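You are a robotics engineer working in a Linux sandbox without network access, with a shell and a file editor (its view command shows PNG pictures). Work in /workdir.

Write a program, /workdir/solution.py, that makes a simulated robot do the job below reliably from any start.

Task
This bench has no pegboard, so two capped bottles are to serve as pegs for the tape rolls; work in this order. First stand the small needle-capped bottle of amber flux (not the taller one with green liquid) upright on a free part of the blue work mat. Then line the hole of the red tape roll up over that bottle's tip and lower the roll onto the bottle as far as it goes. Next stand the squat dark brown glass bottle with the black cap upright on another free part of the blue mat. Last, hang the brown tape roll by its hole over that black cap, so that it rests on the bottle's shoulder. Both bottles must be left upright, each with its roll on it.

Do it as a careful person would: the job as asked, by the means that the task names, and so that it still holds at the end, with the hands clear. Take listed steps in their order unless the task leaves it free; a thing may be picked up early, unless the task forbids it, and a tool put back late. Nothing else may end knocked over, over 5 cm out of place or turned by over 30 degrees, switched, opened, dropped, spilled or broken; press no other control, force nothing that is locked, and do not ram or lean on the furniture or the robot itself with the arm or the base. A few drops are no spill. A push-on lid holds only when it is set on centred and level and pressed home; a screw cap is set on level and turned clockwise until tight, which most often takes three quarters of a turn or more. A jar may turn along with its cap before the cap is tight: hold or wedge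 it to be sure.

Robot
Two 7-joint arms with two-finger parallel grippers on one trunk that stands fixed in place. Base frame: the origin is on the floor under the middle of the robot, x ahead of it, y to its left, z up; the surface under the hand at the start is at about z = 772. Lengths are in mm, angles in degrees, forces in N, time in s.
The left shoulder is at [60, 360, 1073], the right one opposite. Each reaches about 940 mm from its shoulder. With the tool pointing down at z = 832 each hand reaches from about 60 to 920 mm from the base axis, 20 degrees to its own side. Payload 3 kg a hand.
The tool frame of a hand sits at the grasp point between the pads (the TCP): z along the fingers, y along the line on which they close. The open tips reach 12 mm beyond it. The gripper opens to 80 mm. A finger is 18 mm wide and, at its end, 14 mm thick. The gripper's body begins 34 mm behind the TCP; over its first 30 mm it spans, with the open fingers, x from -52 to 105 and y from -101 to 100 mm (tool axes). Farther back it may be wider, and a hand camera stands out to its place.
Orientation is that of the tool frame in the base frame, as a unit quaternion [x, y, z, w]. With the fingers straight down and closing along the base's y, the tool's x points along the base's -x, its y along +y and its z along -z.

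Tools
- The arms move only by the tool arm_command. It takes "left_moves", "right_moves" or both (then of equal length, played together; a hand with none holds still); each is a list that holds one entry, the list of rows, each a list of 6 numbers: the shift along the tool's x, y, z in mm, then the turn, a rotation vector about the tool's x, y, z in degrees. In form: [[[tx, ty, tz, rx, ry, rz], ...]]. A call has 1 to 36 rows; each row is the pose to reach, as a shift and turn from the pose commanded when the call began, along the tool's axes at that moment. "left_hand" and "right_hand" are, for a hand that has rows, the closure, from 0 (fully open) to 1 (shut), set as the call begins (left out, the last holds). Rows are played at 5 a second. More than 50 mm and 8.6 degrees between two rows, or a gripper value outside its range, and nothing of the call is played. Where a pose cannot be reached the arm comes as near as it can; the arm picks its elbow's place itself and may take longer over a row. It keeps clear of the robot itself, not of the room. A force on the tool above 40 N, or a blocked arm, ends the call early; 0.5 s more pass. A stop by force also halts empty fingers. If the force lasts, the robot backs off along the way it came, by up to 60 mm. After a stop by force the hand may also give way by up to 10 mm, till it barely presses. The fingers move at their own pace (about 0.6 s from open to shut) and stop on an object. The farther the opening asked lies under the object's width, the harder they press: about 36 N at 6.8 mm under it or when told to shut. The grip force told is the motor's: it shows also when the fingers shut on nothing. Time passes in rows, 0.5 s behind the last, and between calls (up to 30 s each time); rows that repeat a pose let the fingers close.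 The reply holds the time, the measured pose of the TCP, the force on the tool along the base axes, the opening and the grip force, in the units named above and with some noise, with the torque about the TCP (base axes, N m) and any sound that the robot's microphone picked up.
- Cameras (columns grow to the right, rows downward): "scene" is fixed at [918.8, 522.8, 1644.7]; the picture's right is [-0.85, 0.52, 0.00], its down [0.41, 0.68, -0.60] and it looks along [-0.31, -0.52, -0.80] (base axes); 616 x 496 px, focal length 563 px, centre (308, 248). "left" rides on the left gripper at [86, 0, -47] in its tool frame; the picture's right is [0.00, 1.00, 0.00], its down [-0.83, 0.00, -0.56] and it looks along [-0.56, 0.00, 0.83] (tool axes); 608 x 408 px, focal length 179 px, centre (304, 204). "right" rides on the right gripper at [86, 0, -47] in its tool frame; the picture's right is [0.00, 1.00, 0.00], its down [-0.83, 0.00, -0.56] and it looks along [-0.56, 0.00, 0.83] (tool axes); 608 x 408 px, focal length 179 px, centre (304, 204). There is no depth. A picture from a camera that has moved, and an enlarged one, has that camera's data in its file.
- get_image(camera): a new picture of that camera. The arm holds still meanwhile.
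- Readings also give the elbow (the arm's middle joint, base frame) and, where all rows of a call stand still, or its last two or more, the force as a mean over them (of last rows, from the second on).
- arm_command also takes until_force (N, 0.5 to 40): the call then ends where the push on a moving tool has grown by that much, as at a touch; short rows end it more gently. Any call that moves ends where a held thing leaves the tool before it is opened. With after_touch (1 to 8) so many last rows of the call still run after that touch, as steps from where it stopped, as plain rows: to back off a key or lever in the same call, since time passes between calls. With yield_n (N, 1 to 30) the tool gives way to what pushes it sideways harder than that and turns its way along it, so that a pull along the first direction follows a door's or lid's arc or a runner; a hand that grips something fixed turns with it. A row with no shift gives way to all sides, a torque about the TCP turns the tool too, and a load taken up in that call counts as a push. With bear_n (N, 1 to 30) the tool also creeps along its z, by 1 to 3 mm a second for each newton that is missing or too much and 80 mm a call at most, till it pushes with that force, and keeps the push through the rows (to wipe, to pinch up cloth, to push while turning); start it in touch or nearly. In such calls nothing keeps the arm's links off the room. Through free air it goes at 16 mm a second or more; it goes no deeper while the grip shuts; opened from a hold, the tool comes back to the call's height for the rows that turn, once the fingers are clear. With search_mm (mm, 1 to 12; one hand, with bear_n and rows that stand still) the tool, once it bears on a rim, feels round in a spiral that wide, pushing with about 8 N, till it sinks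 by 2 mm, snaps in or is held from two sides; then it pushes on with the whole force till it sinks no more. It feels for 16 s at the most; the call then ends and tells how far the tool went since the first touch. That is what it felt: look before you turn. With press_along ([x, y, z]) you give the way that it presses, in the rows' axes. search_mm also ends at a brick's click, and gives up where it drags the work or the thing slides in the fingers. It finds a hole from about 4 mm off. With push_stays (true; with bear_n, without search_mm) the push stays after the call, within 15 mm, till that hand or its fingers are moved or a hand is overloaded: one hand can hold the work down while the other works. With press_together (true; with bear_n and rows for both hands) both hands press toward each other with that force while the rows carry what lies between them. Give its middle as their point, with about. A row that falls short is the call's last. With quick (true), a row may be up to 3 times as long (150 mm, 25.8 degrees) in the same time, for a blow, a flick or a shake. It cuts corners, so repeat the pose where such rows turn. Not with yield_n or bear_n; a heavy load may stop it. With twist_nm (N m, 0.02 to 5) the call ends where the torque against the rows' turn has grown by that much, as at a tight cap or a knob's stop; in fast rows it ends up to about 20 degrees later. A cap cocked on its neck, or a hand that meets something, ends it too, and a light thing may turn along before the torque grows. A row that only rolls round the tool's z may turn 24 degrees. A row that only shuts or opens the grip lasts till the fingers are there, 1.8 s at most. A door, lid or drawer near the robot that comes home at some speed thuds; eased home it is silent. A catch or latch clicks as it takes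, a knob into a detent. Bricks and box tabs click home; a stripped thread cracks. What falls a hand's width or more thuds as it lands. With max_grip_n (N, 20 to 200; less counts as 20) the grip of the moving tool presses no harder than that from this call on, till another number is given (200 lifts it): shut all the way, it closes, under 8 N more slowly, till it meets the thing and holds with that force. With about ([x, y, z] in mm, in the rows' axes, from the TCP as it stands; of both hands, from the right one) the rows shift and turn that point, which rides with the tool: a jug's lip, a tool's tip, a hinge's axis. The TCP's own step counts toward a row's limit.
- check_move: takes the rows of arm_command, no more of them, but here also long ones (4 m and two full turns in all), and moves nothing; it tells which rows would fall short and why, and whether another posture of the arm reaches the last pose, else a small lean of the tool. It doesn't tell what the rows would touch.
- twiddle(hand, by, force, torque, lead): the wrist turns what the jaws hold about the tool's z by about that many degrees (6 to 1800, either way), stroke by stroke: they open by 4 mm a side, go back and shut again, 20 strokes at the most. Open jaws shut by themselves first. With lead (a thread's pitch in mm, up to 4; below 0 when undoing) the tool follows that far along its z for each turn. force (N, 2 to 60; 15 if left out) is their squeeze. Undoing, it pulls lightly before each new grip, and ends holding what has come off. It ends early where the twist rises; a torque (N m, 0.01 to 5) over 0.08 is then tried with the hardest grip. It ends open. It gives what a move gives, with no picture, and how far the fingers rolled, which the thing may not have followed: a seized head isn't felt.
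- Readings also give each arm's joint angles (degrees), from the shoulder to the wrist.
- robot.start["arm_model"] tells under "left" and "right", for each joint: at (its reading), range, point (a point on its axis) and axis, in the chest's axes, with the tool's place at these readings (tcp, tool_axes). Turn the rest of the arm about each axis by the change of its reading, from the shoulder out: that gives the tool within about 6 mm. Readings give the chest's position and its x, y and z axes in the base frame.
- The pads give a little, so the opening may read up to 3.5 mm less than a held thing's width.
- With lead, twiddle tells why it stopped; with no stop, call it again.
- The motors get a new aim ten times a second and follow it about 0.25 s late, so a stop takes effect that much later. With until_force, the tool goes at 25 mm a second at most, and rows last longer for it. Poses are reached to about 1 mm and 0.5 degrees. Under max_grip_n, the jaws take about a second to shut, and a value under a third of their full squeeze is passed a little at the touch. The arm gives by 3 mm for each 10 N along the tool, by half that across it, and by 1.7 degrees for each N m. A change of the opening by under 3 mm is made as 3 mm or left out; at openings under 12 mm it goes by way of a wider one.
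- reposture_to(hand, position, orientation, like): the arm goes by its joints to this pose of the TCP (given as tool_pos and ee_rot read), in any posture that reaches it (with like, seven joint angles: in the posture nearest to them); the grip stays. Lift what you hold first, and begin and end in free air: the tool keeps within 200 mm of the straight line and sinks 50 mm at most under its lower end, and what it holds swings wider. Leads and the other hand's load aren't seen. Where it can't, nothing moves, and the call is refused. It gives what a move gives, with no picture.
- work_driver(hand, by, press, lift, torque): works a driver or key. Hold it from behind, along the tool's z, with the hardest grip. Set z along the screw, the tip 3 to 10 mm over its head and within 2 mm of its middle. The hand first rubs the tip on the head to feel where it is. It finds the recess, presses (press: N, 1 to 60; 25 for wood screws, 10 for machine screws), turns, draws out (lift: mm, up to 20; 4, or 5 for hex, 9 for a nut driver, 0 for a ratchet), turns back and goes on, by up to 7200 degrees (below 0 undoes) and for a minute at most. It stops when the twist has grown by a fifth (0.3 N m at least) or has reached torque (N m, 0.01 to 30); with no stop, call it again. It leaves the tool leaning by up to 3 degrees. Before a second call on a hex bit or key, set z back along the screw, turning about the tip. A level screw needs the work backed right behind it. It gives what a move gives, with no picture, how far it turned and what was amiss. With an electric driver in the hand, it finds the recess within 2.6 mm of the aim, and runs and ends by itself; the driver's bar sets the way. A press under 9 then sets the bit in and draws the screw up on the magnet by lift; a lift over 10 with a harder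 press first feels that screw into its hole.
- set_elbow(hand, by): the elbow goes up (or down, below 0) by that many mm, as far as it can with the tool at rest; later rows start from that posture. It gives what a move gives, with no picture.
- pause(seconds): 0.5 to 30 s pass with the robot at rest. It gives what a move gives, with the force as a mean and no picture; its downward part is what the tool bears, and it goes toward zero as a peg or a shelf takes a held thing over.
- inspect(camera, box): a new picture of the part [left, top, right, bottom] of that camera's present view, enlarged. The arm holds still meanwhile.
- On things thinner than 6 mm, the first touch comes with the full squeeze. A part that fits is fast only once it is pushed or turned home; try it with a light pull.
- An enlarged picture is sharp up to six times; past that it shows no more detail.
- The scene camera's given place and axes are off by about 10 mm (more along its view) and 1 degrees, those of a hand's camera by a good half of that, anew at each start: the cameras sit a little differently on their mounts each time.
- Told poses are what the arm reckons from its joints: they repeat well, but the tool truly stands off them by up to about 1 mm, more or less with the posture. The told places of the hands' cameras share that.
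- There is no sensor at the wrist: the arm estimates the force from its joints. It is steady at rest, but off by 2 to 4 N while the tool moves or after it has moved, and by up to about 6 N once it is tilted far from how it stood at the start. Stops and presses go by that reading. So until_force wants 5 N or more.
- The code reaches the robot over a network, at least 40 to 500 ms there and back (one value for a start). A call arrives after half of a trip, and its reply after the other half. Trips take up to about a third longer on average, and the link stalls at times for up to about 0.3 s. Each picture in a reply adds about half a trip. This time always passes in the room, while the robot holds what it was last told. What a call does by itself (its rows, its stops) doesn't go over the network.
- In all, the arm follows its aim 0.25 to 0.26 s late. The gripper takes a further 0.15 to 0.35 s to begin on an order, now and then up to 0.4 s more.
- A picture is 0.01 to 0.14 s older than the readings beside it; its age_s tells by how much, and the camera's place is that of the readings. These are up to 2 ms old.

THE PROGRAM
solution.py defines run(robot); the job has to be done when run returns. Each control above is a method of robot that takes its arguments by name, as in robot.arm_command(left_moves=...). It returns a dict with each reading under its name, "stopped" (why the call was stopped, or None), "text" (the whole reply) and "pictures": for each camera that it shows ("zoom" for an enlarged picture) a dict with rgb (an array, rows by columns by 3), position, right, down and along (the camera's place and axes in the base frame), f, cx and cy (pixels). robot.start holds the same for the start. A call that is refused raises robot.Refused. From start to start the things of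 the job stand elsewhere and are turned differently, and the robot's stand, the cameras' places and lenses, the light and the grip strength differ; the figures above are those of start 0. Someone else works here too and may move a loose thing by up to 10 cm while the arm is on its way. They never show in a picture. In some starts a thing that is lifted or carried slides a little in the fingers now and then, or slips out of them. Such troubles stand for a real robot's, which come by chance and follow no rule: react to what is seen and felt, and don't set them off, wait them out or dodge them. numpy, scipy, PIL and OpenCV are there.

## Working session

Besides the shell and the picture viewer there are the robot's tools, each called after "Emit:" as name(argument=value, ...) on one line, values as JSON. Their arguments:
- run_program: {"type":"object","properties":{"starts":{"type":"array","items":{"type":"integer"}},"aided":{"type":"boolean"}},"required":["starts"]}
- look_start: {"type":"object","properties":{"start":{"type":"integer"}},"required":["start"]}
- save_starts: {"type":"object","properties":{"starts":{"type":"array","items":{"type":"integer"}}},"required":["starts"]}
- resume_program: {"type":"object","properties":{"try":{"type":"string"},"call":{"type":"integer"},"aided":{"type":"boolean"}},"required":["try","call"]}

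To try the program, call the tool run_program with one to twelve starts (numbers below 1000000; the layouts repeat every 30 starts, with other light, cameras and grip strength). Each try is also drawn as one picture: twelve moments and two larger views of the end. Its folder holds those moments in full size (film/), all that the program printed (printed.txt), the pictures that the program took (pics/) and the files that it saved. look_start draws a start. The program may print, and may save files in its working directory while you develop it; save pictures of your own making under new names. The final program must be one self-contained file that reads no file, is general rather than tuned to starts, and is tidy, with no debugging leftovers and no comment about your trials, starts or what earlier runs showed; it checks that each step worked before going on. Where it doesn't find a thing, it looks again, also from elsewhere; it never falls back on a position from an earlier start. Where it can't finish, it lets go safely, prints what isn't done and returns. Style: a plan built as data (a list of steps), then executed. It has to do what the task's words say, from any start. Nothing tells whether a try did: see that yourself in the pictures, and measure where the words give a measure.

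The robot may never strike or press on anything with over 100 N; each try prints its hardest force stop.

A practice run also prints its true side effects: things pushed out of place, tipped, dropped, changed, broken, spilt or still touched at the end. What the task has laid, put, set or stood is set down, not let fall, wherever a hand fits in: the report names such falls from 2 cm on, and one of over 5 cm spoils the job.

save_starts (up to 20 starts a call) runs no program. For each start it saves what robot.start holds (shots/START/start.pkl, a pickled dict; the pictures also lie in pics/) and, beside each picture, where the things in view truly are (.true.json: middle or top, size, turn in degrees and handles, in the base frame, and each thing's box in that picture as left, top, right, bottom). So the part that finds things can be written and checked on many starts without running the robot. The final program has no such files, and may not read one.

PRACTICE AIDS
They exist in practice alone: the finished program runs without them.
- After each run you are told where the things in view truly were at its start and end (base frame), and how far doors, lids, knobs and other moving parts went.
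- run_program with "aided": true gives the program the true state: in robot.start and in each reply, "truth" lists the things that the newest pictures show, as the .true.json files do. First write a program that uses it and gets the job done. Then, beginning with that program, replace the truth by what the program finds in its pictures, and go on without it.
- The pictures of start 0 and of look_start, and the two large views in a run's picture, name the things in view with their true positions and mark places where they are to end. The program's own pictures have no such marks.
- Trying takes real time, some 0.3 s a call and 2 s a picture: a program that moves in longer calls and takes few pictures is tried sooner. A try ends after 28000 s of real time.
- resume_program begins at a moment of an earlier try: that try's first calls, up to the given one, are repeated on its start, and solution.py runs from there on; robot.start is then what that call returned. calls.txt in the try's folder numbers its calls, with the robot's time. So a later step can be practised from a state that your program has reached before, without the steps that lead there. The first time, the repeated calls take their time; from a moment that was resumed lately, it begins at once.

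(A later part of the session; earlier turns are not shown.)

Emit:
run_program(starts=[1,2,3,4,5,6,7,8], aided=true)

```text
start 1: the program ran to its end; ended at 138 s after 111 calls; force stops 0; side effects: none; picture: runs/007_start1/film.png
truly, at the start (base frame, mm): flux bottle middle [882.0, 10.0, 786.0], turned -115.0 degrees; silicone work mat middle [700.0, 200.0, 763.0], turned -90.0 degrees; double sided tape roll middle [476.0, 156.0, 769.0], turned -12.0 degrees; primer bottle middle [410.0, -100.0, 775.0], turned -90.0 degrees; heat tape roll middle [306.0, 78.0, 772.0], turned -28.0 degrees; left mouse button middle [682.0, -189.0, 797.0], slid to -0.0 (shut 0.0, open 1.0); computer mouse middle [655.0, -177.0, 792.0], turned 4.0 degrees; right mouse button middle [680.0, -163.0, 797.0], slid to -0.0 (shut 0.0, open 1.0); mouse pad middle [748.0, -204.0, 774.0], turned -89.0 degrees; bottle cap middle [410.0, -100.0, 790.0], turned -90.0 degrees; magnet pin middle [722.0, 197.0, 776.0], turned -86.0 degrees; magnet pin middle [761.0, 225.0, 776.0], turned -86.0 degrees; glue remover middle [754.0, -74.0, 788.0], turned 9.0 degrees; phone back cover middle [803.0, -177.0, 781.0], turned -94.0 degrees; hot air hose middle [653.0, 459.0, 787.0]; phone mainboard middle [761.0, 198.0, 776.0], turned -86.0 degrees
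truly, at the end (base frame, mm): flux bottle middle [605.0, 258.0, 787.0], turned -99.0 degrees; silicone work mat middle [700.0, 200.0, 763.0], turned -90.0 degrees; double sided tape roll middle [605.0, 257.0, 772.0], turned -9.0 degrees; primer bottle middle [611.0, 130.0, 778.0], turned -71.0 degrees; heat tape roll middle [612.0, 134.0, 793.0], turned -45.0 degrees; bottle cap middle [611.0, 130.0, 793.0], turned -71.0 degrees; needle cap middle [605.0, 255.0, 814.0], turned -99.0 degrees; opening card middle [680.0, 66.0, 764.0], turned -20.0 degrees; tweezer leg middle [713.0, 124.0, 767.0], turned to -0.0 degrees (shut 0.0, open 5.0); tweezers middle [709.0, 117.0, 767.0], turned -159.0 degrees; magnet pin middle [722.0, 197.0, 776.0], turned -86.0 degrees; magnet pin middle [759.0, 171.0, 776.0], turned -86.0 degrees; toothbrush middle [746.0, 9.0, 772.0], turned -4.0 degrees; phone mainboard middle [761.0, 198.0, 776.0], turned -86.0 degrees; precision screwdriver middle [740.0, -9.0, 772.0], turned -4.0 degrees; opened phone middle [786.0, 61.0, 771.0], turned -89.0 degrees
truly, parts that move: left mouse button slides from 0 (shut) to 1 (open) mm: -0 at the start, -0 to -0 on the way, -0 at the end; right mouse button slides from 0 (shut) to 1 (open) mm: -0 at the start, -0 to -0 on the way, -0 at the end; tweezer leg turns from 0 (shut) to 5 (open) degrees: -0 at the start, -0 to -0 on the way, -0 at the end; scroll wheel turns from 0 (shut) to 360 (open) degrees: 0 at the start, 0 to 0 on the way, 0 at the end; remover rod turns from 0 (shut) to 360 (open) degrees: 0 at the start, 0 to 0 on the way, 0 at the end; pgdn key slides from 0 (shut) to 2 (open) mm: -0 at the start, -0 to -0 on the way, -0 at the end; pgup key slides from 0 (shut) to 2 (open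) mm: -0 at the start, -0 to -0 on the way, -0 at the end; right key slides from 0 (shut) to 2 (open) mm: -0 at the start, -0 to -0 on the way, -0 at the end
  flux held t=32.4 rel [  3.   0. -24.] tilt 0 gap 17.2 F 17.9
  flux lifted t=34.4 rel [  3.  -0. -24.] tilt 0 gap 17.2 F 18.1
  flux carried t=38.8 rel [  3.  -1. -24.] tilt 0 gap 17.2 F 18.3
   STOP stopped in row 20 (right hand): the force on the tool changed by as much as was  [605.8 258.6 811.9] [-1.4 -0.2  5. ] [65.8, 64.1, -22.8, 80.4, 0.6, -3.8, -151.1]
  flux down t=46.2 rel [  3.  -1. -24.] tilt 0 gap 17.2 F 17.6
  -> [609.0, 260.0, 787.0] 0
  red held t=63.8 rel [-1. -0. -9.] tilt 0 gap 46.4 F 17.4
  red lifted t=66.2 rel [-1.  0. -9.] tilt 0 gap 46.4 F 17.4
  red carried t=68.4 rel [-1. -0. -9.] tilt 0 gap 46.4 F 17.9
   STOP stopped in row 10 (right hand): the force on the tool changed by as much as was  [608.3 257.9 804.8] [-0.3  0.2 29.8] [37.2, 62.9, 13.5, 71.2, -57.3, 18.6, -123.3]
  red down t=75.8 rel [-2. -0. -9.] tilt 8 gap 46.0 F 18.4
  -> [605.0, 257.0, 772.0] 0
  primer held t=93.6 rel [ 0.  0. -2.] tilt 0 gap 29.6 F 18.2
  primer lifted t=95.4 rel [ 0.  0. -2.] tilt 0 gap 29.6 F 17.6
  primer carried t=98.9 rel [-0.  0. -3.] tilt 0 gap 29.6 F 17.9
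   STOP stopped in row 14 (right hand): the force on the tool changed by as much as was  [610.7 129.5 780.4] [ 0.4 -0.4  5.4] [23.2, 53.1, 18.8, 91.9, -59.0, 20.1, -121.5]
  primer down t=105.1 rel [ 0.  0. -2.] tilt 0 gap 29.6 F 17.5
  -> [611.0, 130.0, 778.0] 0
  brown held t=122.2 rel [ 1. -0. -6.] tilt 0 gap 46.0 F 18.4
  brown lifted t=124.2 rel [ 0.  0. -5.] tilt 0 gap 46.0 F 18.3
  brown carried t=127.7 rel [ 0.  0. -6.] tilt 0 gap 46.0 F 18.1
   STOP stopped in row 12 (right hand): the force on the tool changed by as much as was  [610.5 130.3 800.3] [-0.2  0.8 10.3] [27.2, 49.4, 14.1, 94.4, -50.0, 17.8, -127.1]
  brown down t=133.6 rel [ 0. -0. -5.] tilt 0 gap 46.0 F 18.2
  -> [612.0, 134.0, 793.0] 18
errs [0.46 0.42 0.6 ] [-0.15  0.04 -0.01]

start 2: the program ran to its end; ended at 137 s after 114 calls; force stops 0; side effects: none; picture: runs/007_start2/film.png
truly, at the start (base frame, mm): flux bottle middle [882.0, -90.0, 786.0], turned -115.0 degrees; silicone work mat middle [700.0, 100.0, 763.0], turned -90.0 degrees; double sided tape roll middle [310.0, -26.0, 769.0], turned 101.0 degrees; primer bottle middle [410.0, -200.0, 775.0], turned -90.0 degrees; heat tape roll middle [498.0, -93.0, 772.0], turned 58.0 degrees; magnet pin middle [722.0, 97.0, 776.0], turned -86.0 degrees; magnet pin middle [761.0, 125.0, 776.0], turned -86.0 degrees; phone mainboard middle [761.0, 98.0, 776.0], turned -86.0 degrees; magnet pin middle [759.0, 71.0, 776.0], turned -86.0 degrees; tweezer leg middle [713.0, 24.0, 767.0], turned to -0.0 degrees (shut 0.0, open 5.0); tweezers middle [709.0, 17.0, 767.0], turned -159.0 degrees; magnet pin middle [788.0, 73.0, 776.0], turned -86.0 degrees; magnet pin middle [799.0, 109.0, 776.0], turned -86.0 degrees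; board holder plate middle [787.0, 93.0, 769.0], turned -105.0 degrees; needle cap middle [864.0, 27.0, 837.0], turned -90.0 degrees; antenna board middle [809.0, 148.0, 764.0], turned -86.0 degrees
truly, at the end (base frame, mm): flux bottle middle [610.0, 161.0, 787.0], turned -112.0 degrees; silicone work mat middle [700.0, 100.0, 763.0], turned -90.0 degrees; double sided tape roll middle [609.0, 160.0, 802.0], turned 152.0 degrees; primer bottle middle [611.0, 29.0, 778.0], turned -64.0 degrees; heat tape roll middle [613.0, 33.0, 792.0], turned 56.0 degrees; bottle cap middle [611.0, 29.0, 793.0], turned -64.0 degrees; needle cap middle [608.0, 158.0, 814.0], turned -112.0 degrees; opening card middle [680.0, -34.0, 764.0], turned -20.0 degrees; tweezer leg middle [713.0, 24.0, 767.0], turned to -0.0 degrees (shut 0.0, open 5.0); tweezers middle [709.0, 17.0, 767.0], turned -159.0 degrees; magnet pin middle [722.0, 97.0, 776.0], turned -86.0 degrees; magnet pin middle [759.0, 71.0, 776.0], turned -86.0 degrees; toothbrush middle [746.0, -91.0, 772.0], turned -4.0 degrees; phone mainboard middle [761.0, 98.0, 776.0], turned -86.0 degrees; precision screwdriver middle [740.0, -109.0, 772.0], turned -4.0 degrees; magnet pin middle [761.0, 125.0, 776.0], turned -86.0 degrees
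truly, parts that move: tweezer leg turns from 0 (shut) to 5 (open) degrees: -0 at the start, -0 to -0 on the way, -0 at the end; scroll wheel turns from 0 (shut) to 360 (open) degrees: 0 at the start, 0 to 0 on the way, 0 at the end; left mouse button slides from 0 (shut) to 1 (open) mm: -0 at the start, -0 to -0 on the way, -0 at the end; right mouse button slides from 0 (shut) to 1 (open) mm: -0 at the start, -0 to -0 on the way, -0 at the end; remover rod turns from 0 (shut) to 360 (open) degrees: 0 at the start, 0 to 0 on the way, 0 at the end; pgdn key slides from 0 (shut) to 2 (open) mm: -0 at the start, -0 to -0 on the way, -0 at the end; pgup key slides from 0 (shut) to 2 (open) mm: -0 at the start, -0 to -0 on the way, -0 at the end; right key slides from 0 (shut) to 2 (open) mm: -0 at the start, -0 to -0 on the way, -0 at the end
  flux held t=31.9 rel [  4.  -1. -24.] tilt 0 gap 16.8 F 18.5
  flux lifted t=33.8 rel [  3.   0. -24.] tilt 0 gap 16.8 F 18.2
  flux carried t=38.1 rel [  4.  -1. -24.] tilt 1 gap 16.8 F 18.1
   STOP stopped in row 20 (right hand): the force on the tool changed by as much as was  [607.2 158.7 812.2] [0.7 0.  5.3] [66.3, 55.2, -24.6, 101.0, 5.2, -14.0, -154.8]
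  flux down t=45.0 rel [  3.  -0. -24.] tilt 1 gap 16.8 F 18.1
  -> [610.0, 161.0, 787.0] 0
  red held t=62.7 rel [-0.  1. -8.] tilt 0 gap 47.5 F 19.1
  red lifted t=65.0 rel [ 0.  0. -8.] tilt 0 gap 47.5 F 19.2
  red carried t=68.7 rel [-0.  0. -8.] tilt 0 gap 47.5 F 19.3
   STOP stopped in row 8 (right hand): the force on the tool changed by as much as was a [609.  159.3 812.1] [-0.5  1.  37.1] [38.1, 49.8, 1.6, 91.9, -62.3, 8.0, -109.8]
  red down t=75.4 rel [ 0.  1. -8.] tilt 0 gap 47.5 F 19.0
  -> [609.0, 160.0, 802.0] 10
  primer held t=92.2 rel [-0.  0. -2.] tilt 0 gap 29.7 F 18.0
  primer lifted t=93.9 rel [ 0.  0. -3.] tilt 0 gap 29.7 F 18.0
  primer carried t=97.2 rel [-0. -0. -2.] tilt 0 gap 29.7 F 18.1
   STOP stopped in row 14 (right hand): the force on the tool changed by as much as was  [611.3  28.9 780.1] [ 1.2 -1.3  5.1] [53.5, 62.0, -30.3, 69.8, -147.0, -31.4, -1.7]
  primer down t=103.2 rel [-0.  0. -2.] tilt 0 gap 29.7 F 18.6
  -> [611.0, 29.0, 778.0] 0
   STOP short [568.   12.2 907.9] [ -1.1  -1.1 -22.1] [57.1, 40.3, -27.1, 86.0, -163.6, -33.2, 7.7]
MOVED brown [498. -93. 772.] [511.  -2. 772.] 0 114.3 1 [453. -94. 838.]
  brown held t=122.7 rel [ 0.  0. -7.] tilt 0 gap 46.9 F 18.4
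  brown lifted t=124.7 rel [-0. -0. -7.] tilt 0 gap 46.9 F 18.8
  brown carried t=126.4 rel [-1. -0. -7.] tilt 0 gap 46.9 F 18.8
   STOP stopped in row 13 (right hand): the force on the tool changed by as much as was  [611.3  29.6 801.6] [-0.2  0.3 11.6] [20.4, 41.4, 11.4, 108.0, -61.1, 11.8, -115.0]
  brown down t=132.2 rel [-0. -0. -7.] tilt 0 gap 46.9 F 19.1
  -> [613.0, 33.0, 792.0] 17
errs [0.45 0.66 0.53] [0.01 0.04 0.2 ]

start 3: the program ran to its end; ended at 116 s after 111 calls; force stops 0; side effects: none; picture: runs/007_start3/film.png
truly, at the start (base frame, mm): flux bottle middle [882.0, -40.0, 786.0], turned -115.0 degrees; silicone work mat middle [700.0, 150.0, 763.0], turned -90.0 degrees; double sided tape roll middle [456.0, 74.0, 769.0], turned 98.0 degrees; primer bottle middle [410.0, -150.0, 775.0], turned -90.0 degrees; heat tape roll middle [458.0, -51.0, 772.0], turned 45.0 degrees; left mouse button middle [682.0, -239.0, 797.0], slid to -0.0 (shut 0.0, open 1.0); computer mouse middle [655.0, -227.0, 792.0], turned 4.0 degrees; right mouse button middle [680.0, -213.0, 797.0], slid to -0.0 (shut 0.0, open 1.0); bottle cap middle [410.0, -150.0, 790.0], turned -90.0 degrees; mouse pad middle [748.0, -254.0, 774.0], turned -89.0 degrees; magnet pin middle [722.0, 147.0, 776.0], turned -86.0 degrees; hot air hose middle [652.0, 410.0, 787.0]; magnet pin middle [761.0, 175.0, 776.0], turned -86.0 degrees; tweezer leg middle [713.0, 74.0, 767.0], turned to -0.0 degrees (shut 0.0, open 5.0); phone mainboard middle [761.0, 148.0, 776.0], turned -86.0 degrees; magnet pin middle [759.0, 121.0, 776.0], turned -86.0 degrees
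truly, at the end (base frame, mm): flux bottle middle [608.0, 211.0, 787.0], turned -109.0 degrees; silicone work mat middle [700.0, 150.0, 763.0], turned -90.0 degrees; double sided tape roll middle [607.0, 211.0, 772.0], turned 102.0 degrees; primer bottle middle [610.0, 80.0, 778.0], turned -68.0 degrees; heat tape roll middle [611.0, 78.0, 794.0], turned 43.0 degrees; bottle cap middle [610.0, 80.0, 793.0], turned -68.0 degrees; opening card middle [680.0, 16.0, 764.0], turned -20.0 degrees; needle cap middle [607.0, 207.0, 814.0], turned -109.0 degrees; tweezer leg middle [713.0, 74.0, 767.0], turned to -0.0 degrees (shut 0.0, open 5.0); tweezers middle [709.0, 68.0, 767.0], turned -159.0 degrees; magnet pin middle [722.0, 147.0, 776.0], turned -85.0 degrees; magnet pin middle [759.0, 121.0, 776.0], turned -85.0 degrees; toothbrush middle [746.0, -41.0, 772.0], turned -4.0 degrees; phone mainboard middle [761.0, 148.0, 776.0], turned -85.0 degrees; precision screwdriver middle [740.0, -58.0, 772.0], turned -3.0 degrees; opened phone middle [786.0, 11.0, 771.0], turned -89.0 degrees
truly, parts that move: left mouse button slides from 0 (shut) to 1 (open) mm: -0 at the start, -0 to -0 on the way, -0 at the end; right mouse button slides from 0 (shut) to 1 (open) mm: -0 at the start, -0 to -0 on the way, -0 at the end; tweezer leg turns from 0 (shut) to 5 (open) degrees: -0 at the start, -0 to -0 on the way, -0 at the end; remover rod turns from 0 (shut) to 360 (open) degrees: 0 at the start, 0 to 0 on the way, 0 at the end; pgdn key slides from 0 (shut) to 2 (open) mm: -0 at the start, -0 to -0 on the way, -0 at the end; pgup key slides from 0 (shut) to 2 (open) mm: -0 at the start, -0 to -0 on the way, -0 at the end; right key slides from 0 (shut) to 2 (open) mm: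 -0 at the start, -0 to -0 on the way, -0 at the end; rshift key slides from 0 (shut) to 2 (open) mm: -0 at the start, -0 to -0 on the way, -0 at the end
  flux held t=28.4 rel [  3.  -0. -24.] tilt 0 gap 17.2 F 17.6
  flux lifted t=30.1 rel [  3.  -0. -24.] tilt 0 gap 17.2 F 17.2
  flux carried t=34.2 rel [  4.  -1. -23.] tilt 0 gap 17.2 F 17.9
   STOP stopped in row 20 (right hand): the force on the tool changed by as much as was  [605.1 208.1 811.9] [-1.4 -0.4  5. ] [66.4, 58.9, -24.5, 92.1, -1.3, -9.4, -149.0]
  flux down t=40.5 rel [  3.   0. -24.] tilt 0 gap 17.2 F 17.3
  -> [608.0, 209.0, 787.0] 0
  red held t=55.0 rel [ 0. -0. -8.] tilt 0 gap 47.2 F 19.8
  red lifted t=57.1 rel [ 0. -0. -8.] tilt 0 gap 47.2 F 20.7
  red carried t=59.4 rel [ 1. -0. -7.] tilt 0 gap 47.2 F 19.9
   STOP stopped in row 9 (right hand): the force on the tool changed by as much as was a [606.  207.3 809.7] [-0.4  0.9 34.7] [36.1, 55.2, 8.7, 83.4, -62.3, 12.6, -114.2]
  red down t=65.2 rel [ 1. -1. -8.] tilt 1 gap 47.2 F 20.2
  -> [607.0, 211.0, 772.0] 0
  primer held t=79.7 rel [-0. -0. -2.] tilt 0 gap 29.8 F 19.9
  primer lifted t=81.2 rel [-0. -1. -2.] tilt 0 gap 29.8 F 19.4
  primer carried t=84.2 rel [-1. -0. -2.] tilt 0 gap 29.8 F 19.3
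   STOP stopped in row 14 (right hand): the force on the tool changed by as much as was  [610.9  80.3 780.1] [ 0.2 -0.3  5.1] [18.4, 49.3, 18.9, 99.1, -65.2, 17.4, -115.2]
  primer down t=89.4 rel [-0. -0. -2.] tilt 0 gap 29.8 F 19.3
  -> [610.0, 80.0, 778.0] 0
  brown held t=103.8 rel [ 1.  0. -6.] tilt 0 gap 46.8 F 20.0
  brown lifted t=105.5 rel [ 1.  0. -6.] tilt 0 gap 46.8 F 20.4
  brown carried t=107.8 rel [ 1. -0. -6.] tilt 0 gap 46.8 F 19.9
   STOP stopped in row 12 (right hand): the force on the tool changed by as much as was  [610.   78.8 801. ] [ 0.8 -1.  11. ] [21.9, 45.3, 15.0, 101.7, -57.4, 16.2, -119.6]
  brown down t=112.5 rel [ 0.  0. -6.] tilt 0 gap 46.8 F 19.8
  -> [611.0, 78.0, 794.0] 6
errs [0.55 0.59 0.51] [-0.04 -0.27 -0.14]

start 4: the program ran to its end; ended at 122 s after 111 calls; force stops 0; side effects: none; picture: runs/007_start4/film.png
truly, at the start (base frame, mm): flux bottle middle [882.0, -40.0, 786.0], turned -115.0 degrees; silicone work mat middle [700.0, 150.0, 763.0], turned -90.0 degrees; double sided tape roll middle [411.0, 201.0, 769.0], turned 132.0 degrees; primer bottle middle [410.0, -150.0, 775.0], turned -90.0 degrees; heat tape roll middle [446.0, 47.0, 772.0], turned 17.0 degrees; left mouse button middle [682.0, -239.0, 797.0], slid to -0.0 (shut 0.0, open 1.0); right mouse button middle [680.0, -213.0, 797.0], slid to -0.0 (shut 0.0, open 1.0); computer mouse middle [655.0, -227.0, 792.0], turned 4.0 degrees; mouse pad middle [748.0, -254.0, 774.0], turned -89.0 degrees; hot air hose middle [653.0, 409.0, 787.0]; glue remover middle [754.0, -124.0, 788.0], turned 9.0 degrees; phone back cover middle [803.0, -227.0, 781.0], turned -94.0 degrees; magnet pin middle [722.0, 147.0, 776.0], turned -86.0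 degrees; precision screwdriver middle [740.0, -59.0, 772.0], turned -4.0 degrees; bottle cap middle [410.0, -150.0, 790.0], turned -90.0 degrees; remover rod middle [842.0, -110.0, 789.0], turned to 0.0 degrees (shut 0.0, open 360.0)
truly, at the end (base frame, mm): flux bottle middle [609.0, 209.0, 787.0], turned -109.0 degrees; silicone work mat middle [700.0, 150.0, 763.0], turned -90.0 degrees; double sided tape roll middle [608.0, 206.0, 802.0], turned 120.0 degrees; primer bottle middle [612.0, 80.0, 778.0], turned -71.0 degrees; heat tape roll middle [612.0, 83.0, 793.0], turned 25.0 degrees; bottle cap middle [612.0, 80.0, 793.0], turned -71.0 degrees; needle cap middle [608.0, 206.0, 814.0], turned -109.0 degrees; opening card middle [680.0, 16.0, 764.0], turned -20.0 degrees; tweezer leg middle [713.0, 74.0, 767.0], turned to -0.0 degrees (shut 0.0, open 5.0); tweezers middle [709.0, 67.0, 767.0], turned -159.0 degrees; magnet pin middle [722.0, 147.0, 776.0], turned -86.0 degrees; magnet pin middle [759.0, 121.0, 776.0], turned -86.0 degrees; toothbrush middle [746.0, -41.0, 772.0], turned -4.0 degrees; phone mainboard middle [761.0, 148.0, 776.0], turned -86.0 degrees; precision screwdriver middle [740.0, -59.0, 772.0], turned -4.0 degrees; wiping tissue middle [788.0, 43.0, 775.0], its own corners [[762.0, 86.0, 776.0], [748.0, 22.0, 772.0], [810.0, -3.0, 772.0], [832.0, 62.0, 769.0]], 86% lying open
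truly, parts that move: left mouse button slides from 0 (shut) to 1 (open) mm: -0 at the start, -0 to -0 on the way, -0 at the end; right mouse button slides from 0 (shut) to 1 (open) mm: -0 at the start, -0 to -0 on the way, -0 at the end; remover rod turns from 0 (shut) to 360 (open) degrees: 0 at the start, 0 to 0 on the way, 0 at the end; tweezer leg turns from 0 (shut) to 5 (open) degrees: -0 at the start, -0 to -0 on the way, -0 at the end; pgdn key slides from 0 (shut) to 2 (open) mm: -0 at the start, -0 to -0 on the way, -0 at the end; pgup key slides from 0 (shut) to 2 (open) mm: -0 at the start, -0 to -0 on the way, -0 at the end; right key slides from 0 (shut) to 2 (open) mm: -0 at the start, -0 to -0 on the way, -0 at the end; rshift key slides from 0 (shut) to 2 (open) mm: -0 at the start, -0 to -0 on the way, -0 at the end
  flux held t=30.1 rel [  3.   0. -24.] tilt 0 gap 17.1 F 16.2
  flux lifted t=31.8 rel [  4.   1. -25.] tilt 1 gap 17.1 F 16.5
  flux carried t=36.1 rel [  4.  -0. -25.] tilt 0 gap 17.1 F 16.3
   STOP stopped in row 20 (right hand): the force on the tool changed by as much as was  [606.3 208.  812.3] [-0.5 -0.1  5.4] [66.8, 59.2, -24.9, 92.0, -0.2, -9.4, -149.7]
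  flux down t=42.5 rel [  3.   0. -24.] tilt 0 gap 17.1 F 15.9
  -> [609.0, 209.0, 787.0] 0
  red held t=57.6 rel [ 0.  0. -8.] tilt 0 gap 47.6 F 17.0
  red lifted t=59.8 rel [ 0.  0. -8.] tilt 0 gap 47.6 F 17.0
  red carried t=62.2 rel [ 0. -0. -8.] tilt 0 gap 47.6 F 16.2
   STOP stopped in row 9 (right hand): the force on the tool changed by as much as was a [608.9 206.4 810.2] [ 0.   0.7 35.2] [36.4, 55.2, 8.3, 83.2, -60.2, 13.0, -115.9]
  red down t=68.4 rel [ 0.  0. -7.] tilt 0 gap 47.6 F 17.6
  -> [609.0, 206.0, 802.0] 6
  primer held t=83.8 rel [-1.  0. -2.] tilt 0 gap 30.0 F 18.5
  primer lifted t=85.3 rel [-1. -0. -2.] tilt 0 gap 30.0 F 17.8
  primer carried t=88.5 rel [-1. -0. -2.] tilt 1 gap 29.8 F 17.9
   STOP stopped in row 14 (right hand): the force on the tool changed by as much as was  [612.6  80.6 780.1] [ 1.5 -0.1  5.1] [18.8, 49.4, 18.3, 98.8, -65.7, 17.3, -114.5]
  primer down t=94.2 rel [-0.  1. -2.] tilt 1 gap 29.8 F 17.2
  -> [612.0, 81.0, 778.0] 0
  brown held t=108.8 rel [ 0. -0. -5.] tilt 0 gap 47.5 F 16.9
  brown lifted t=110.6 rel [ 1. -0. -5.] tilt 0 gap 47.5 F 16.7
  brown carried t=112.8 rel [ 1.  0. -4.] tilt 0 gap 47.5 F 17.0
   STOP stopped in row 5 (right hand): the force on the tool changed by as much as was a [612.3  81.2 817.8] [ 0.7  0.7 27.8] [24.6, 42.9, 12.3, 102.8, -50.2, 15.5, -125.3]
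  brown down t=116.6 rel [ 0.  1. -5.] tilt 0 gap 47.5 F 16.8
  -> [612.0, 83.0, 793.0] 8
errs [0.52 0.46 0.69] [-0.02 -0.16 -0.31]

start 5: the program ran to its end; ended at 119 s after 117 calls; force stops 0; side effects: none; picture: runs/007_start5/film.png
truly, at the start (base frame, mm): flux bottle middle [882.0, -40.0, 786.0], turned -115.0 degrees; silicone work mat middle [700.0, 150.0, 763.0], turned -90.0 degrees; double sided tape roll middle [427.0, 202.0, 769.0], turned 80.0 degrees; primer bottle middle [410.0, -150.0, 775.0], turned -90.0 degrees; heat tape roll middle [376.0, 2.0, 772.0], turned 80.0 degrees; bottle cap middle [410.0, -150.0, 790.0], turned -90.0 degrees; computer mouse middle [655.0, -227.0, 792.0], turned 4.0 degrees; right mouse button middle [680.0, -213.0, 797.0], slid to -0.0 (shut 0.0, open 1.0); left mouse button middle [682.0, -239.0, 797.0], slid to -0.0 (shut 0.0, open 1.0); glue remover middle [754.0, -124.0, 788.0], turned 9.0 degrees; mouse pad middle [748.0, -254.0, 774.0], turned -89.0 degrees; precision screwdriver middle [740.0, -59.0, 772.0], turned -4.0 degrees; toothbrush middle [746.0, -41.0, 772.0], turned -4.0 degrees; opening card middle [680.0, 16.0, 764.0], turned -20.0 degrees; phone back cover middle [803.0, -227.0, 781.0], turned -94.0 degrees; slim screwdriver middle [785.0, -79.0, 764.0], turned 0.0 degrees
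truly, at the end (base frame, mm): flux bottle middle [609.0, 211.0, 787.0], turned -109.0 degrees; silicone work mat middle [700.0, 150.0, 763.0], turned -90.0 degrees; double sided tape roll middle [608.0, 208.0, 772.0], turned 75.0 degrees; primer bottle middle [610.0, 79.0, 778.0], turned -67.0 degrees; heat tape roll middle [611.0, 80.0, 795.0], turned 70.0 degrees; bottle cap middle [610.0, 79.0, 793.0], turned -67.0 degrees; needle cap middle [608.0, 207.0, 814.0], turned -109.0 degrees; opening card middle [680.0, 16.0, 764.0], turned -20.0 degrees; tweezer leg middle [713.0, 74.0, 767.0], turned to -0.0 degrees (shut 0.0, open 5.0); tweezers middle [709.0, 67.0, 767.0], turned -159.0 degrees; magnet pin middle [722.0, 147.0, 776.0], turned -86.0 degrees; magnet pin middle [759.0, 121.0, 776.0], turned -86.0 degrees; toothbrush middle [746.0, -41.0, 772.0], turned -4.0 degrees; phone mainboard middle [761.0, 148.0, 776.0], turned -86.0 degrees; precision screwdriver middle [740.0, -59.0, 772.0], turned -4.0 degrees; opened phone middle [786.0, 11.0, 771.0], turned -89.0 degrees
truly, parts that move: right mouse button slides from 0 (shut) to 1 (open) mm: -0 at the start, -0 to -0 on the way, -0 at the end; left mouse button slides from 0 (shut) to 1 (open) mm: -0 at the start, -0 to -0 on the way, -0 at the end; tweezer leg turns from 0 (shut) to 5 (open) degrees: -0 at the start, -0 to -0 on the way, -0 at the end; remover rod turns from 0 (shut) to 360 (open) degrees: 0 at the start, 0 to 0 on the way, 0 at the end; pgdn key slides from 0 (shut) to 2 (open) mm: -0 at the start, -0 to -0 on the way, -0 at the end; pgup key slides from 0 (shut) to 2 (open) mm: -0 at the start, -0 to -0 on the way, -0 at the end; right key slides from 0 (shut) to 2 (open) mm: -0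 at the start, -0 to -0 on the way, -0 at the end; rshift key slides from 0 (shut) to 2 (open) mm: -0 at the start, -0 to -0 on the way, -0 at the end
  flux held t=28.1 rel [  3.  -0. -24.] tilt 0 gap 17.2 F 16.2
  flux lifted t=29.7 rel [  3.   0. -24.] tilt 0 gap 17.2 F 16.1
  flux carried t=33.8 rel [  3.  -0. -24.] tilt 0 gap 16.9 F 15.9
   STOP stopped in row 20 (right hand): the force on the tool changed by as much as was  [607.2 208.9 812. ] [-0.1  0.   5.1] [66.5, 59.4, -24.5, 91.5, 0.0, -9.3, -149.5]
  flux down t=40.1 rel [  3.   1. -24.] tilt 0 gap 16.9 F 15.5
  -> [609.0, 211.0, 787.0] 0
MOVED red [427. 202. 769.] [456. 147. 769.] 0 48.8 1 [393. 172. 837.]
MOVED red [456. 147. 769.] [462. 136. 769.] 0 50.2 2 [420. 120. 837.]
  red held t=56.3 rel [ 1.  0. -8.] tilt 0 gap 46.0 F 19.5
  red lifted t=58.3 rel [ 1. -0. -8.] tilt 0 gap 46.0 F 19.0
  red carried t=60.2 rel [ 1. -0. -8.] tilt 0 gap 46.0 F 19.1
   STOP stopped in row 18 (right hand): the force on the tool changed by as much as was  [607.1 207.7 779.9] [-0.  -0.3  4.9] [38.5, 58.9, 5.6, 80.7, -59.7, 11.3, -115.1]
  red down t=67.8 rel [ 1. -0. -8.] tilt 0 gap 46.0 F 18.9
  -> [608.0, 208.0, 772.0] 0
  primer held t=82.8 rel [ 1. -0. -2.] tilt 0 gap 29.9 F 18.8
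  primer lifted t=84.2 rel [ 0.  0. -2.] tilt 0 gap 29.9 F 19.3
  primer carried t=87.3 rel [ 1.  0. -1.] tilt 0 gap 29.9 F 18.1
   STOP stopped in row 14 (right hand): the force on the tool changed by as much as was  [610.2  79.2 779.6] [ 0.8 -0.4  4.6] [18.7, 49.1, 18.4, 99.3, -65.9, 17.4, -114.1]
  primer down t=92.5 rel [-0. -0. -2.] tilt 0 gap 29.9 F 18.5
  -> [610.0, 79.0, 778.0] 0
  brown held t=106.2 rel [ 0.  1. -5.] tilt 0 gap 46.0 F 18.9
  brown lifted t=107.9 rel [-0. -0. -5.] tilt 0 gap 46.0 F 19.4
  brown carried t=110.5 rel [-1.  0. -6.] tilt 0 gap 46.0 F 18.8
   STOP stopped in row 12 (right hand): the force on the tool changed by as much as was  [610.9  79.5 799.9] [0.3 0.5 9.9] [20.2, 46.0, 16.8, 101.2, -59.3, 16.7, -119.2]
  brown down t=115.4 rel [ 0.  0. -5.] tilt 1 gap 46.0 F 19.4
  -> [611.0, 80.0, 795.0] 2
errs [0.34 0.39 0.56] [-0.08 -0.1  -0.2 ]

start 6: the program ran to its end; ended at 88 s after 81 calls; force stops 0; side effects: none; picture: runs/007_start6/film.png
truly, at the start (base frame, mm): flux bottle middle [882.0, -90.0, 786.0], turned -115.0 degrees; silicone work mat middle [700.0, 100.0, 763.0], turned -90.0 degrees; double sided tape roll middle [392.0, 94.0, 769.0], turned -47.0 degrees; primer bottle middle [410.0, -200.0, 775.0], turned -90.0 degrees; heat tape roll middle [482.0, -107.0, 772.0], turned 111.0 degrees; computer mouse middle [655.0, -277.0, 792.0], turned 4.0 degrees; left mouse button middle [682.0, -289.0, 797.0], slid to -0.0 (shut 0.0, open 1.0); right mouse button middle [680.0, -263.0, 797.0], slid to -0.0 (shut 0.0, open 1.0); bottle cap middle [410.0, -200.0, 790.0], turned -90.0 degrees; mouse pad middle [748.0, -304.0, 774.0], turned -89.0 degrees; glue remover middle [754.0, -174.0,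 788.0], turned 9.0 degrees; phone back cover middle [803.0, -277.0, 781.0], turned -94.0 degrees; precision screwdriver middle [740.0, -108.0, 772.0], turned -3.0 degrees; toothbrush middle [746.0, -91.0, 772.0], turned -4.0 degrees; slim screwdriver middle [786.0, -129.0, 764.0], turned 0.0 degrees; opening card middle [680.0, -34.0, 764.0], turned -20.0 degrees
truly, at the end (base frame, mm): flux bottle middle [611.0, 159.0, 787.0], turned -107.0 degrees; silicone work mat middle [700.0, 100.0, 763.0], turned -90.0 degrees; double sided tape roll middle [611.0, 157.0, 772.0], turned -43.0 degrees; primer bottle middle [424.0, -193.0, 775.0], turned -11.0 degrees; heat tape roll middle [482.0, -107.0, 772.0], turned 111.0 degrees; needle cap middle [610.0, 156.0, 814.0], turned -107.0 degrees; opening card middle [680.0, -34.0, 764.0], turned -20.0 degrees; tweezer leg middle [713.0, 24.0, 767.0], turned to -0.0 degrees (shut 0.0, open 5.0); tweezers middle [709.0, 18.0, 767.0], turned -159.0 degrees; magnet pin middle [722.0, 97.0, 776.0], turned -86.0 degrees; magnet pin middle [759.0, 71.0, 776.0], turned -86.0 degrees; toothbrush middle [746.0, -91.0, 772.0], turned -4.0 degrees; phone mainboard middle [761.0, 98.0, 776.0], turned -86.0 degrees; precision screwdriver middle [740.0, -108.0, 772.0], turned -3.0 degrees; wiping tissue middle [788.0, -7.0, 775.0], its own corners [[762.0, 36.0, 776.0], [748.0, -28.0, 772.0], [810.0, -52.0, 772.0], [832.0, 13.0, 769.0]], 86% lying open; opened phone middle [785.0, -38.0, 771.0], turned -89.0 degrees
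truly, parts that move: left mouse button slides from 0 (shut) to 1 (open) mm: -0 at the start, -0 to -0 on the way, -0 at the end; right mouse button slides from 0 (shut) to 1 (open) mm: -0 at the start, -0 to -0 on the way, -0 at the end; tweezer leg turns from 0 (shut) to 5 (open) degrees: -0 at the start, -0 to -0 on the way, -0 at the end; remover rod turns from 0 (shut) to 360 (open) degrees: 0 at the start, 0 to 0 on the way, 0 at the end; pgdn key slides from 0 (shut) to 2 (open) mm: -0 at the start, -0 to -0 on the way, -0 at the end; pgup key slides from 0 (shut) to 2 (open) mm: -0 at the start, -0 to -0 on the way, -0 at the end; right key slides from 0 (shut) to 2 (open) mm: -0 at the start, -0 to -0 on the way, -0 at the end; rshift key slides from 0 (shut) to 2 (open) mm: -0 at the start, -0 to -0 on the way, -0 at the end
  flux held t=28.6 rel [  2.   2. -23.] tilt 1 gap 18.1 F 18.3
  flux lifted t=30.2 rel [  3.   2. -23.] tilt 1 gap 18.1 F 17.8
  flux carried t=34.3 rel [  2.   1. -23.] tilt 1 gap 18.1 F 17.4
   STOP stopped in row 20 (right hand): the force on the tool changed by as much as was  [608.4 157.5 810.2] [ 0.2 -0.9  3.3] [65.9, 55.5, -24.3, 101.0, 4.9, -14.9, -154.7]
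  flux down t=40.5 rel [  3.   1. -22.] tilt 1 gap 18.1 F 17.8
  -> [610.0, 159.0, 787.0] 0
  red held t=55.1 rel [-1.  1. -8.] tilt 0 gap 46.5 F 18.1
  red lifted t=57.1 rel [-1.  1. -7.] tilt 0 gap 46.5 F 18.0
  red carried t=59.6 rel [-1.  2. -8.] tilt 0 gap 46.5 F 18.5
   STOP stopped in row 18 (right hand): the force on the tool changed by as much as was  [611.4 155.6 779.2] [0.7 0.5 4.2] [37.9, 54.1, 1.0, 88.5, -68.4, 7.4, -104.1]
  red down t=67.3 rel [-1.  2. -7.] tilt 0 gap 46.5 F 18.5
  -> [611.0, 157.0, 772.0] 0
  primer held t=81.5 rel [ 0.  0. -2.] tilt 0 gap 29.8 F 18.4
   STOP stopped in row 4 (right hand): the held thing left the tool; the commanded pose  [ 410.5 -199.2  814.5] [ 0.5  0.8 -0.5] [59.8, 14.7, -39.1, 148.0, -127.6, 2.8, -24.0]
  primer lifted t=83.2 rel [ 13.   7. -40.] tilt 0 gap 21.8 F 0.0
  primer carried t=86.2 rel [-207. -145.  -40.] tilt 0 gap 0.0 F 6.8
LOST primer
   STOP short [566.8  13.6 899. ] [ -1.   -0.7 -16. ] [56.2, 40.7, -25.6, 86.2, -164.1, -32.4, 7.7]
{'name': 'primer bottle', 'centre': [424.0, -193.0, 775.0], 'size': [31.0, 31.0, 30.0], 'yaw': -11.0, 'tilt': 0, 'foot_top_z': [760.0, 790.0]}
errs [0.58 0.48 0.38] [ 0.15 -0.17  0.01]

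start 7: the program ran to its end; ended at 155 s after 111 calls; force stops 0; side effects: none; picture: runs/007_start7/film.png
truly, at the start (base frame, mm): flux bottle middle [882.0, -40.0, 786.0], turned -115.0 degrees; silicone work mat middle [700.0, 150.0, 763.0], turned -90.0 degrees; double sided tape roll middle [500.0, 34.0, 769.0], turned 91.0 degrees; primer bottle middle [410.0, -150.0, 775.0], turned -90.0 degrees; heat tape roll middle [341.0, 10.0, 772.0], turned -100.0 degrees; computer mouse middle [655.0, -227.0, 792.0], turned 4.0 degrees; left mouse button middle [682.0, -239.0, 797.0], slid to -0.0 (shut 0.0, open 1.0); right mouse button middle [680.0, -213.0, 797.0], slid to -0.0 (shut 0.0, open 1.0); bottle cap middle [410.0, -150.0, 790.0], turned -90.0 degrees; mouse pad middle [748.0, -254.0, 774.0], turned -89.0 degrees; glue remover middle [754.0, -124.0, 788.0], turned 9.0 degrees; phone back cover middle [803.0, -227.0, 781.0], turned -94.0 degrees; precision screwdriver middle [740.0, -59.0, 772.0], turned -4.0 degrees; iron cord middle [821.0, -397.0, 785.0]; toothbrush middle [746.0, -41.0, 772.0], turned -4.0 degrees; slim screwdriver middle [785.0, -79.0, 764.0], turned 0.0 degrees
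truly, at the end (base frame, mm): flux bottle middle [610.0, 209.0, 787.0], turned -110.0 degrees; silicone work mat middle [700.0, 150.0, 763.0], turned -90.0 degrees; double sided tape roll middle [609.0, 209.0, 772.0], turned 97.0 degrees; primer bottle middle [611.0, 80.0, 778.0], turned -67.0 degrees; heat tape roll middle [608.0, 83.0, 792.0], turned -113.0 degrees; bottle cap middle [611.0, 80.0, 793.0], turned -67.0 degrees; needle cap middle [609.0, 206.0, 814.0], turned -110.0 degrees; opening card middle [680.0, 16.0, 764.0], turned -20.0 degrees; tweezer leg middle [713.0, 74.0, 767.0], turned to -0.0 degrees (shut 0.0, open 5.0); tweezers middle [709.0, 67.0, 767.0], turned -159.0 degrees; magnet pin middle [722.0, 147.0, 776.0], turned -86.0 degrees; magnet pin middle [759.0, 121.0, 776.0], turned -86.0 degrees; toothbrush middle [746.0, -41.0, 772.0], turned -4.0 degrees; phone mainboard middle [761.0, 148.0, 776.0], turned -86.0 degrees; precision screwdriver middle [740.0, -59.0, 772.0], turned -4.0 degrees; opened phone middle [786.0, 11.0, 771.0], turned -89.0 degrees
truly, parts that move: left mouse button slides from 0 (shut) to 1 (open) mm: -0 at the start, -0 to -0 on the way, -0 at the end; right mouse button slides from 0 (shut) to 1 (open) mm: -0 at the start, -0 to -0 on the way, -0 at the end; tweezer leg turns from 0 (shut) to 5 (open) degrees: -0 at the start, -0 to -0 on the way, -0 at the end; remover rod turns from 0 (shut) to 360 (open) degrees: 0 at the start, 0 to 0 on the way, 0 at the end; pgdn key slides from 0 (shut) to 2 (open) mm: -0 at the start, -0 to -0 on the way, -0 at the end; pgup key slides from 0 (shut) to 2 (open) mm: -0 at the start, -0 to -0 on the way, -0 at the end; right key slides from 0 (shut) to 2 (open) mm: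 -0 at the start, -0 to -0 on the way, -0 at the end; rshift key slides from 0 (shut) to 2 (open) mm: -0 at the start, -0 to -0 on the way, -0 at the end
   STOP short [880.1 -40.8 812.1] [0.9 0.3 3.1] [20.1, 73.6, 1.1, 57.1, -6.7, 3.9, -174.6]
  flux held t=35.7 rel [  3.  -0. -25.] tilt 1 gap 16.7 F 19.0
  flux lifted t=38.0 rel [  3.   0. -25.] tilt 1 gap 16.7 F 19.0
  flux carried t=42.8 rel [  3.   0. -26.] tilt 1 gap 16.7 F 18.8
   STOP stopped in row 19 (right hand): the force on the tool changed by as much as was  [607.9 207.4 813.4] [-0.1 -0.9  6.5] [65.9, 59.0, -24.1, 91.9, -0.6, -10.0, -149.8]
  flux down t=50.6 rel [  3.   0. -25.] tilt 1 gap 16.7 F 18.4
  -> [610.0, 209.0, 787.0] 0
  red held t=70.5 rel [ 1.  1. -8.] tilt 0 gap 47.3 F 19.7
  red lifted t=73.2 rel [ 0.  0. -8.] tilt 0 gap 47.3 F 19.5
  red carried t=76.1 rel [ 1.  0. -7.] tilt 0 gap 47.3 F 19.8
   STOP stopped in row 8 (right hand): the force on the tool changed by as much as was a [609.2 205.2 809.5] [ 0.9 -0.4 34.5] [34.7, 55.4, 10.5, 83.0, -63.0, 14.5, -114.8]
  red down t=84.7 rel [ 1.  0. -8.] tilt 0 gap 47.3 F 20.0
  -> [609.0, 209.0, 772.0] 0
  primer held t=104.4 rel [-0. -0. -2.] tilt 0 gap 29.9 F 16.9
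  primer lifted t=106.5 rel [-0. -0. -2.] tilt 0 gap 29.9 F 16.8
  primer carried t=110.2 rel [-0.  1. -2.] tilt 0 gap 29.9 F 17.5
   STOP stopped in row 14 (right hand): the force on the tool changed by as much as was  [611.3  79.2 779.5] [ 0.7 -0.2  4.5] [18.5, 49.3, 18.6, 99.1, -66.0, 17.4, -114.6]
  primer down t=117.2 rel [ 0.  1. -2.] tilt 0 gap 29.9 F 17.7
  -> [611.0, 80.0, 778.0] 0
  brown held t=137.0 rel [ 0.  0. -6.] tilt 0 gap 46.2 F 19.4
  brown lifted t=139.3 rel [ 0.  1. -6.] tilt 0 gap 46.2 F 19.4
  brown carried t=142.8 rel [ 1.  1. -5.] tilt 0 gap 46.2 F 20.2
   STOP stopped in row 12 (right hand): the force on the tool changed by as much as was  [610.5  80.2 800.8] [-0.3  1.2 10.8] [21.7, 45.6, 15.1, 101.5, -57.2, 15.7, -120.8]
  brown down t=149.5 rel [ 1.  1. -6.] tilt 0 gap 46.2 F 19.3
  -> [608.0, 83.0, 792.0] 16
errs [0.43 0.68 0.9 ] [-0.3  -0.16 -0.35]

start 8: the program ran to its end; ended at 120 s after 81 calls; force stops 0; side effects: none; picture: runs/007_start8/film.png
truly, at the start (base frame, mm): flux bottle middle [882.0, 10.0, 786.0], turned -115.0 degrees; silicone work mat middle [700.0, 200.0, 763.0], turned -90.0 degrees; double sided tape roll middle [346.0, 121.0, 769.0], turned -89.0 degrees; primer bottle middle [410.0, -100.0, 775.0], turned -90.0 degrees; heat tape roll middle [432.0, 71.0, 772.0], turned 136.0 degrees; left mouse button middle [682.0, -189.0, 797.0], slid to -0.0 (shut 0.0, open 1.0); computer mouse middle [655.0, -177.0, 792.0], turned 4.0 degrees; right mouse button middle [680.0, -163.0, 797.0], slid to -0.0 (shut 0.0, open 1.0); mouse pad middle [748.0, -204.0, 774.0], turned -89.0 degrees; iron cord middle [821.0, -347.0, 785.0]; phone back cover middle [803.0, -177.0, 781.0], turned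 -94.0 degrees; solder mask syringe middle [860.0, -268.0, 784.0], turned 28.0 degrees; bottle cap middle [912.0, -337.0, 832.0], turned -130.0 degrees; glue remover middle [754.0, -74.0, 788.0], turned 9.0 degrees; iron temperature knob middle [926.0, -258.0, 817.0], turned to 135.0 degrees (shut 0.0, open 270.0); cleaner bottle middle [912.0, -337.0, 800.0], turned -130.0 degrees
truly, at the end (base frame, mm): flux bottle middle [610.0, 260.0, 788.0], turned -116.0 degrees; silicone work mat middle [700.0, 200.0, 763.0], turned -90.0 degrees; double sided tape roll middle [608.0, 261.0, 772.0], turned -69.0 degrees; primer bottle middle [410.0, -99.0, 775.0], turned -92.0 degrees; heat tape roll middle [432.0, 71.0, 772.0], turned 136.0 degrees; needle cap middle [608.0, 257.0, 814.0], turned -116.0 degrees; opening card middle [680.0, 66.0, 764.0], turned -20.0 degrees; tweezer leg middle [713.0, 124.0, 767.0], turned to -0.0 degrees (shut 0.0, open 5.0); tweezers middle [709.0, 117.0, 767.0], turned -159.0 degrees; magnet pin middle [722.0, 197.0, 776.0], turned -86.0 degrees; magnet pin middle [759.0, 171.0, 776.0], turned -86.0 degrees; toothbrush middle [746.0, 9.0, 772.0], turned -4.0 degrees; phone mainboard middle [761.0, 198.0, 776.0], turned -86.0 degrees; precision screwdriver middle [740.0, -9.0, 772.0], turned -4.0 degrees; wiping tissue middle [788.0, 93.0, 775.0], its own corners [[762.0, 136.0, 776.0], [748.0, 72.0, 772.0], [810.0, 47.0, 772.0], [832.0, 112.0, 769.0]], 86% lying open; opened phone middle [786.0, 61.0, 771.0], turned -89.0 degrees
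truly, parts that move: left mouse button slides from 0 (shut) to 1 (open) mm: -0 at the start, -0 to -0 on the way, -0 at the end; right mouse button slides from 0 (shut) to 1 (open) mm: -0 at the start, -0 to -0 on the way, -0 at the end; iron temperature knob turns from 0 (shut) to 270 (open) degrees: 135 at the start, 135 to 135 on the way, 135 at the end; tweezer leg turns from 0 (shut) to 5 (open) degrees: -0 at the start, -0 to -0 on the way, -0 at the end; scroll wheel turns from 0 (shut) to 360 (open) degrees: 0 at the start, 0 to 0 on the way, 0 at the end; remover rod turns from 0 (shut) to 360 (open) degrees: 0 at the start, 0 to 0 on the way, 0 at the end; pgdn key slides from 0 (shut) to 2 (open) mm: -0 at the start, -0 to -0 on the way, -0 at the end; pgup key slides from 0 (shut) to 2 (open) mm: -0 at the start, -0 to -0 on the way, -0 at the end
  flux held t=37.0 rel [  2.   1. -24.] tilt 0 gap 16.8 F 18.4
  flux lifted t=39.4 rel [  2.  -0. -25.] tilt 1 gap 16.8 F 17.8
  flux carried t=44.3 rel [  3.   0. -25.] tilt 0 gap 16.8 F 17.9
   STOP stopped in row 20 (right hand): the force on the tool changed by as much as was  [607.7 258.3 812.4] [-0.3 -0.1  5.5] [65.7, 64.3, -22.8, 80.1, 1.4, -3.7, -151.6]
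  flux down t=52.7 rel [  2.   1. -24.] tilt 0 gap 16.8 F 17.9
  -> [609.0, 260.0, 787.0] 0
  red held t=73.1 rel [ 2.  1. -8.] tilt 0 gap 47.6 F 18.9
  red lifted t=75.9 rel [ 1. -0. -8.] tilt 0 gap 47.6 F 18.5
  red carried t=79.8 rel [ 2.  0. -7.] tilt 0 gap 47.6 F 18.7
   STOP short [606.3 256.  824.8] [-0.7 -0.1 -3.2] [36.9, 59.8, 13.8, 73.9, -54.5, 19.3, -125.3]
   STOP stopped in row 9 (right hand): the force on the tool changed by as much as was a [606.1 256.9 809.9] [-0.9  0.8 34.9] [37.5, 61.7, 13.0, 72.5, -55.0, 18.6, -124.6]
  red down t=88.7 rel [ 1.  0. -7.] tilt 0 gap 47.6 F 18.4
  -> [608.0, 261.0, 772.0] 0
  primer held t=109.8 rel [-0.  0. -2.] tilt 0 gap 29.6 F 17.9
   STOP stopped in row 4 (right hand): the held thing left the tool; the commanded pose  [ 410.2 -101.3  815.2] [ 0.2 -1.3  0.2] [26.3, 14.7, 3.8, 145.3, -106.0, 11.1, -52.7]
  primer lifted t=112.0 rel [  0.   2. -40.] tilt 0 gap 25.0 F 0.0
  primer carried t=115.8 rel [-237. -115.  -40.] tilt 0 gap 0.0 F 26.9
LOST primer
{'name': 'primer bottle', 'centre': [410.0, -99.0, 775.0], 'size': [31.0, 31.0, 30.0], 'yaw': -92.0, 'tilt': 0, 'foot_top_z': [760.0, 790.0]}
errs [0.5  0.53 0.93] [-0.33 -0.21 -0.11]
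```

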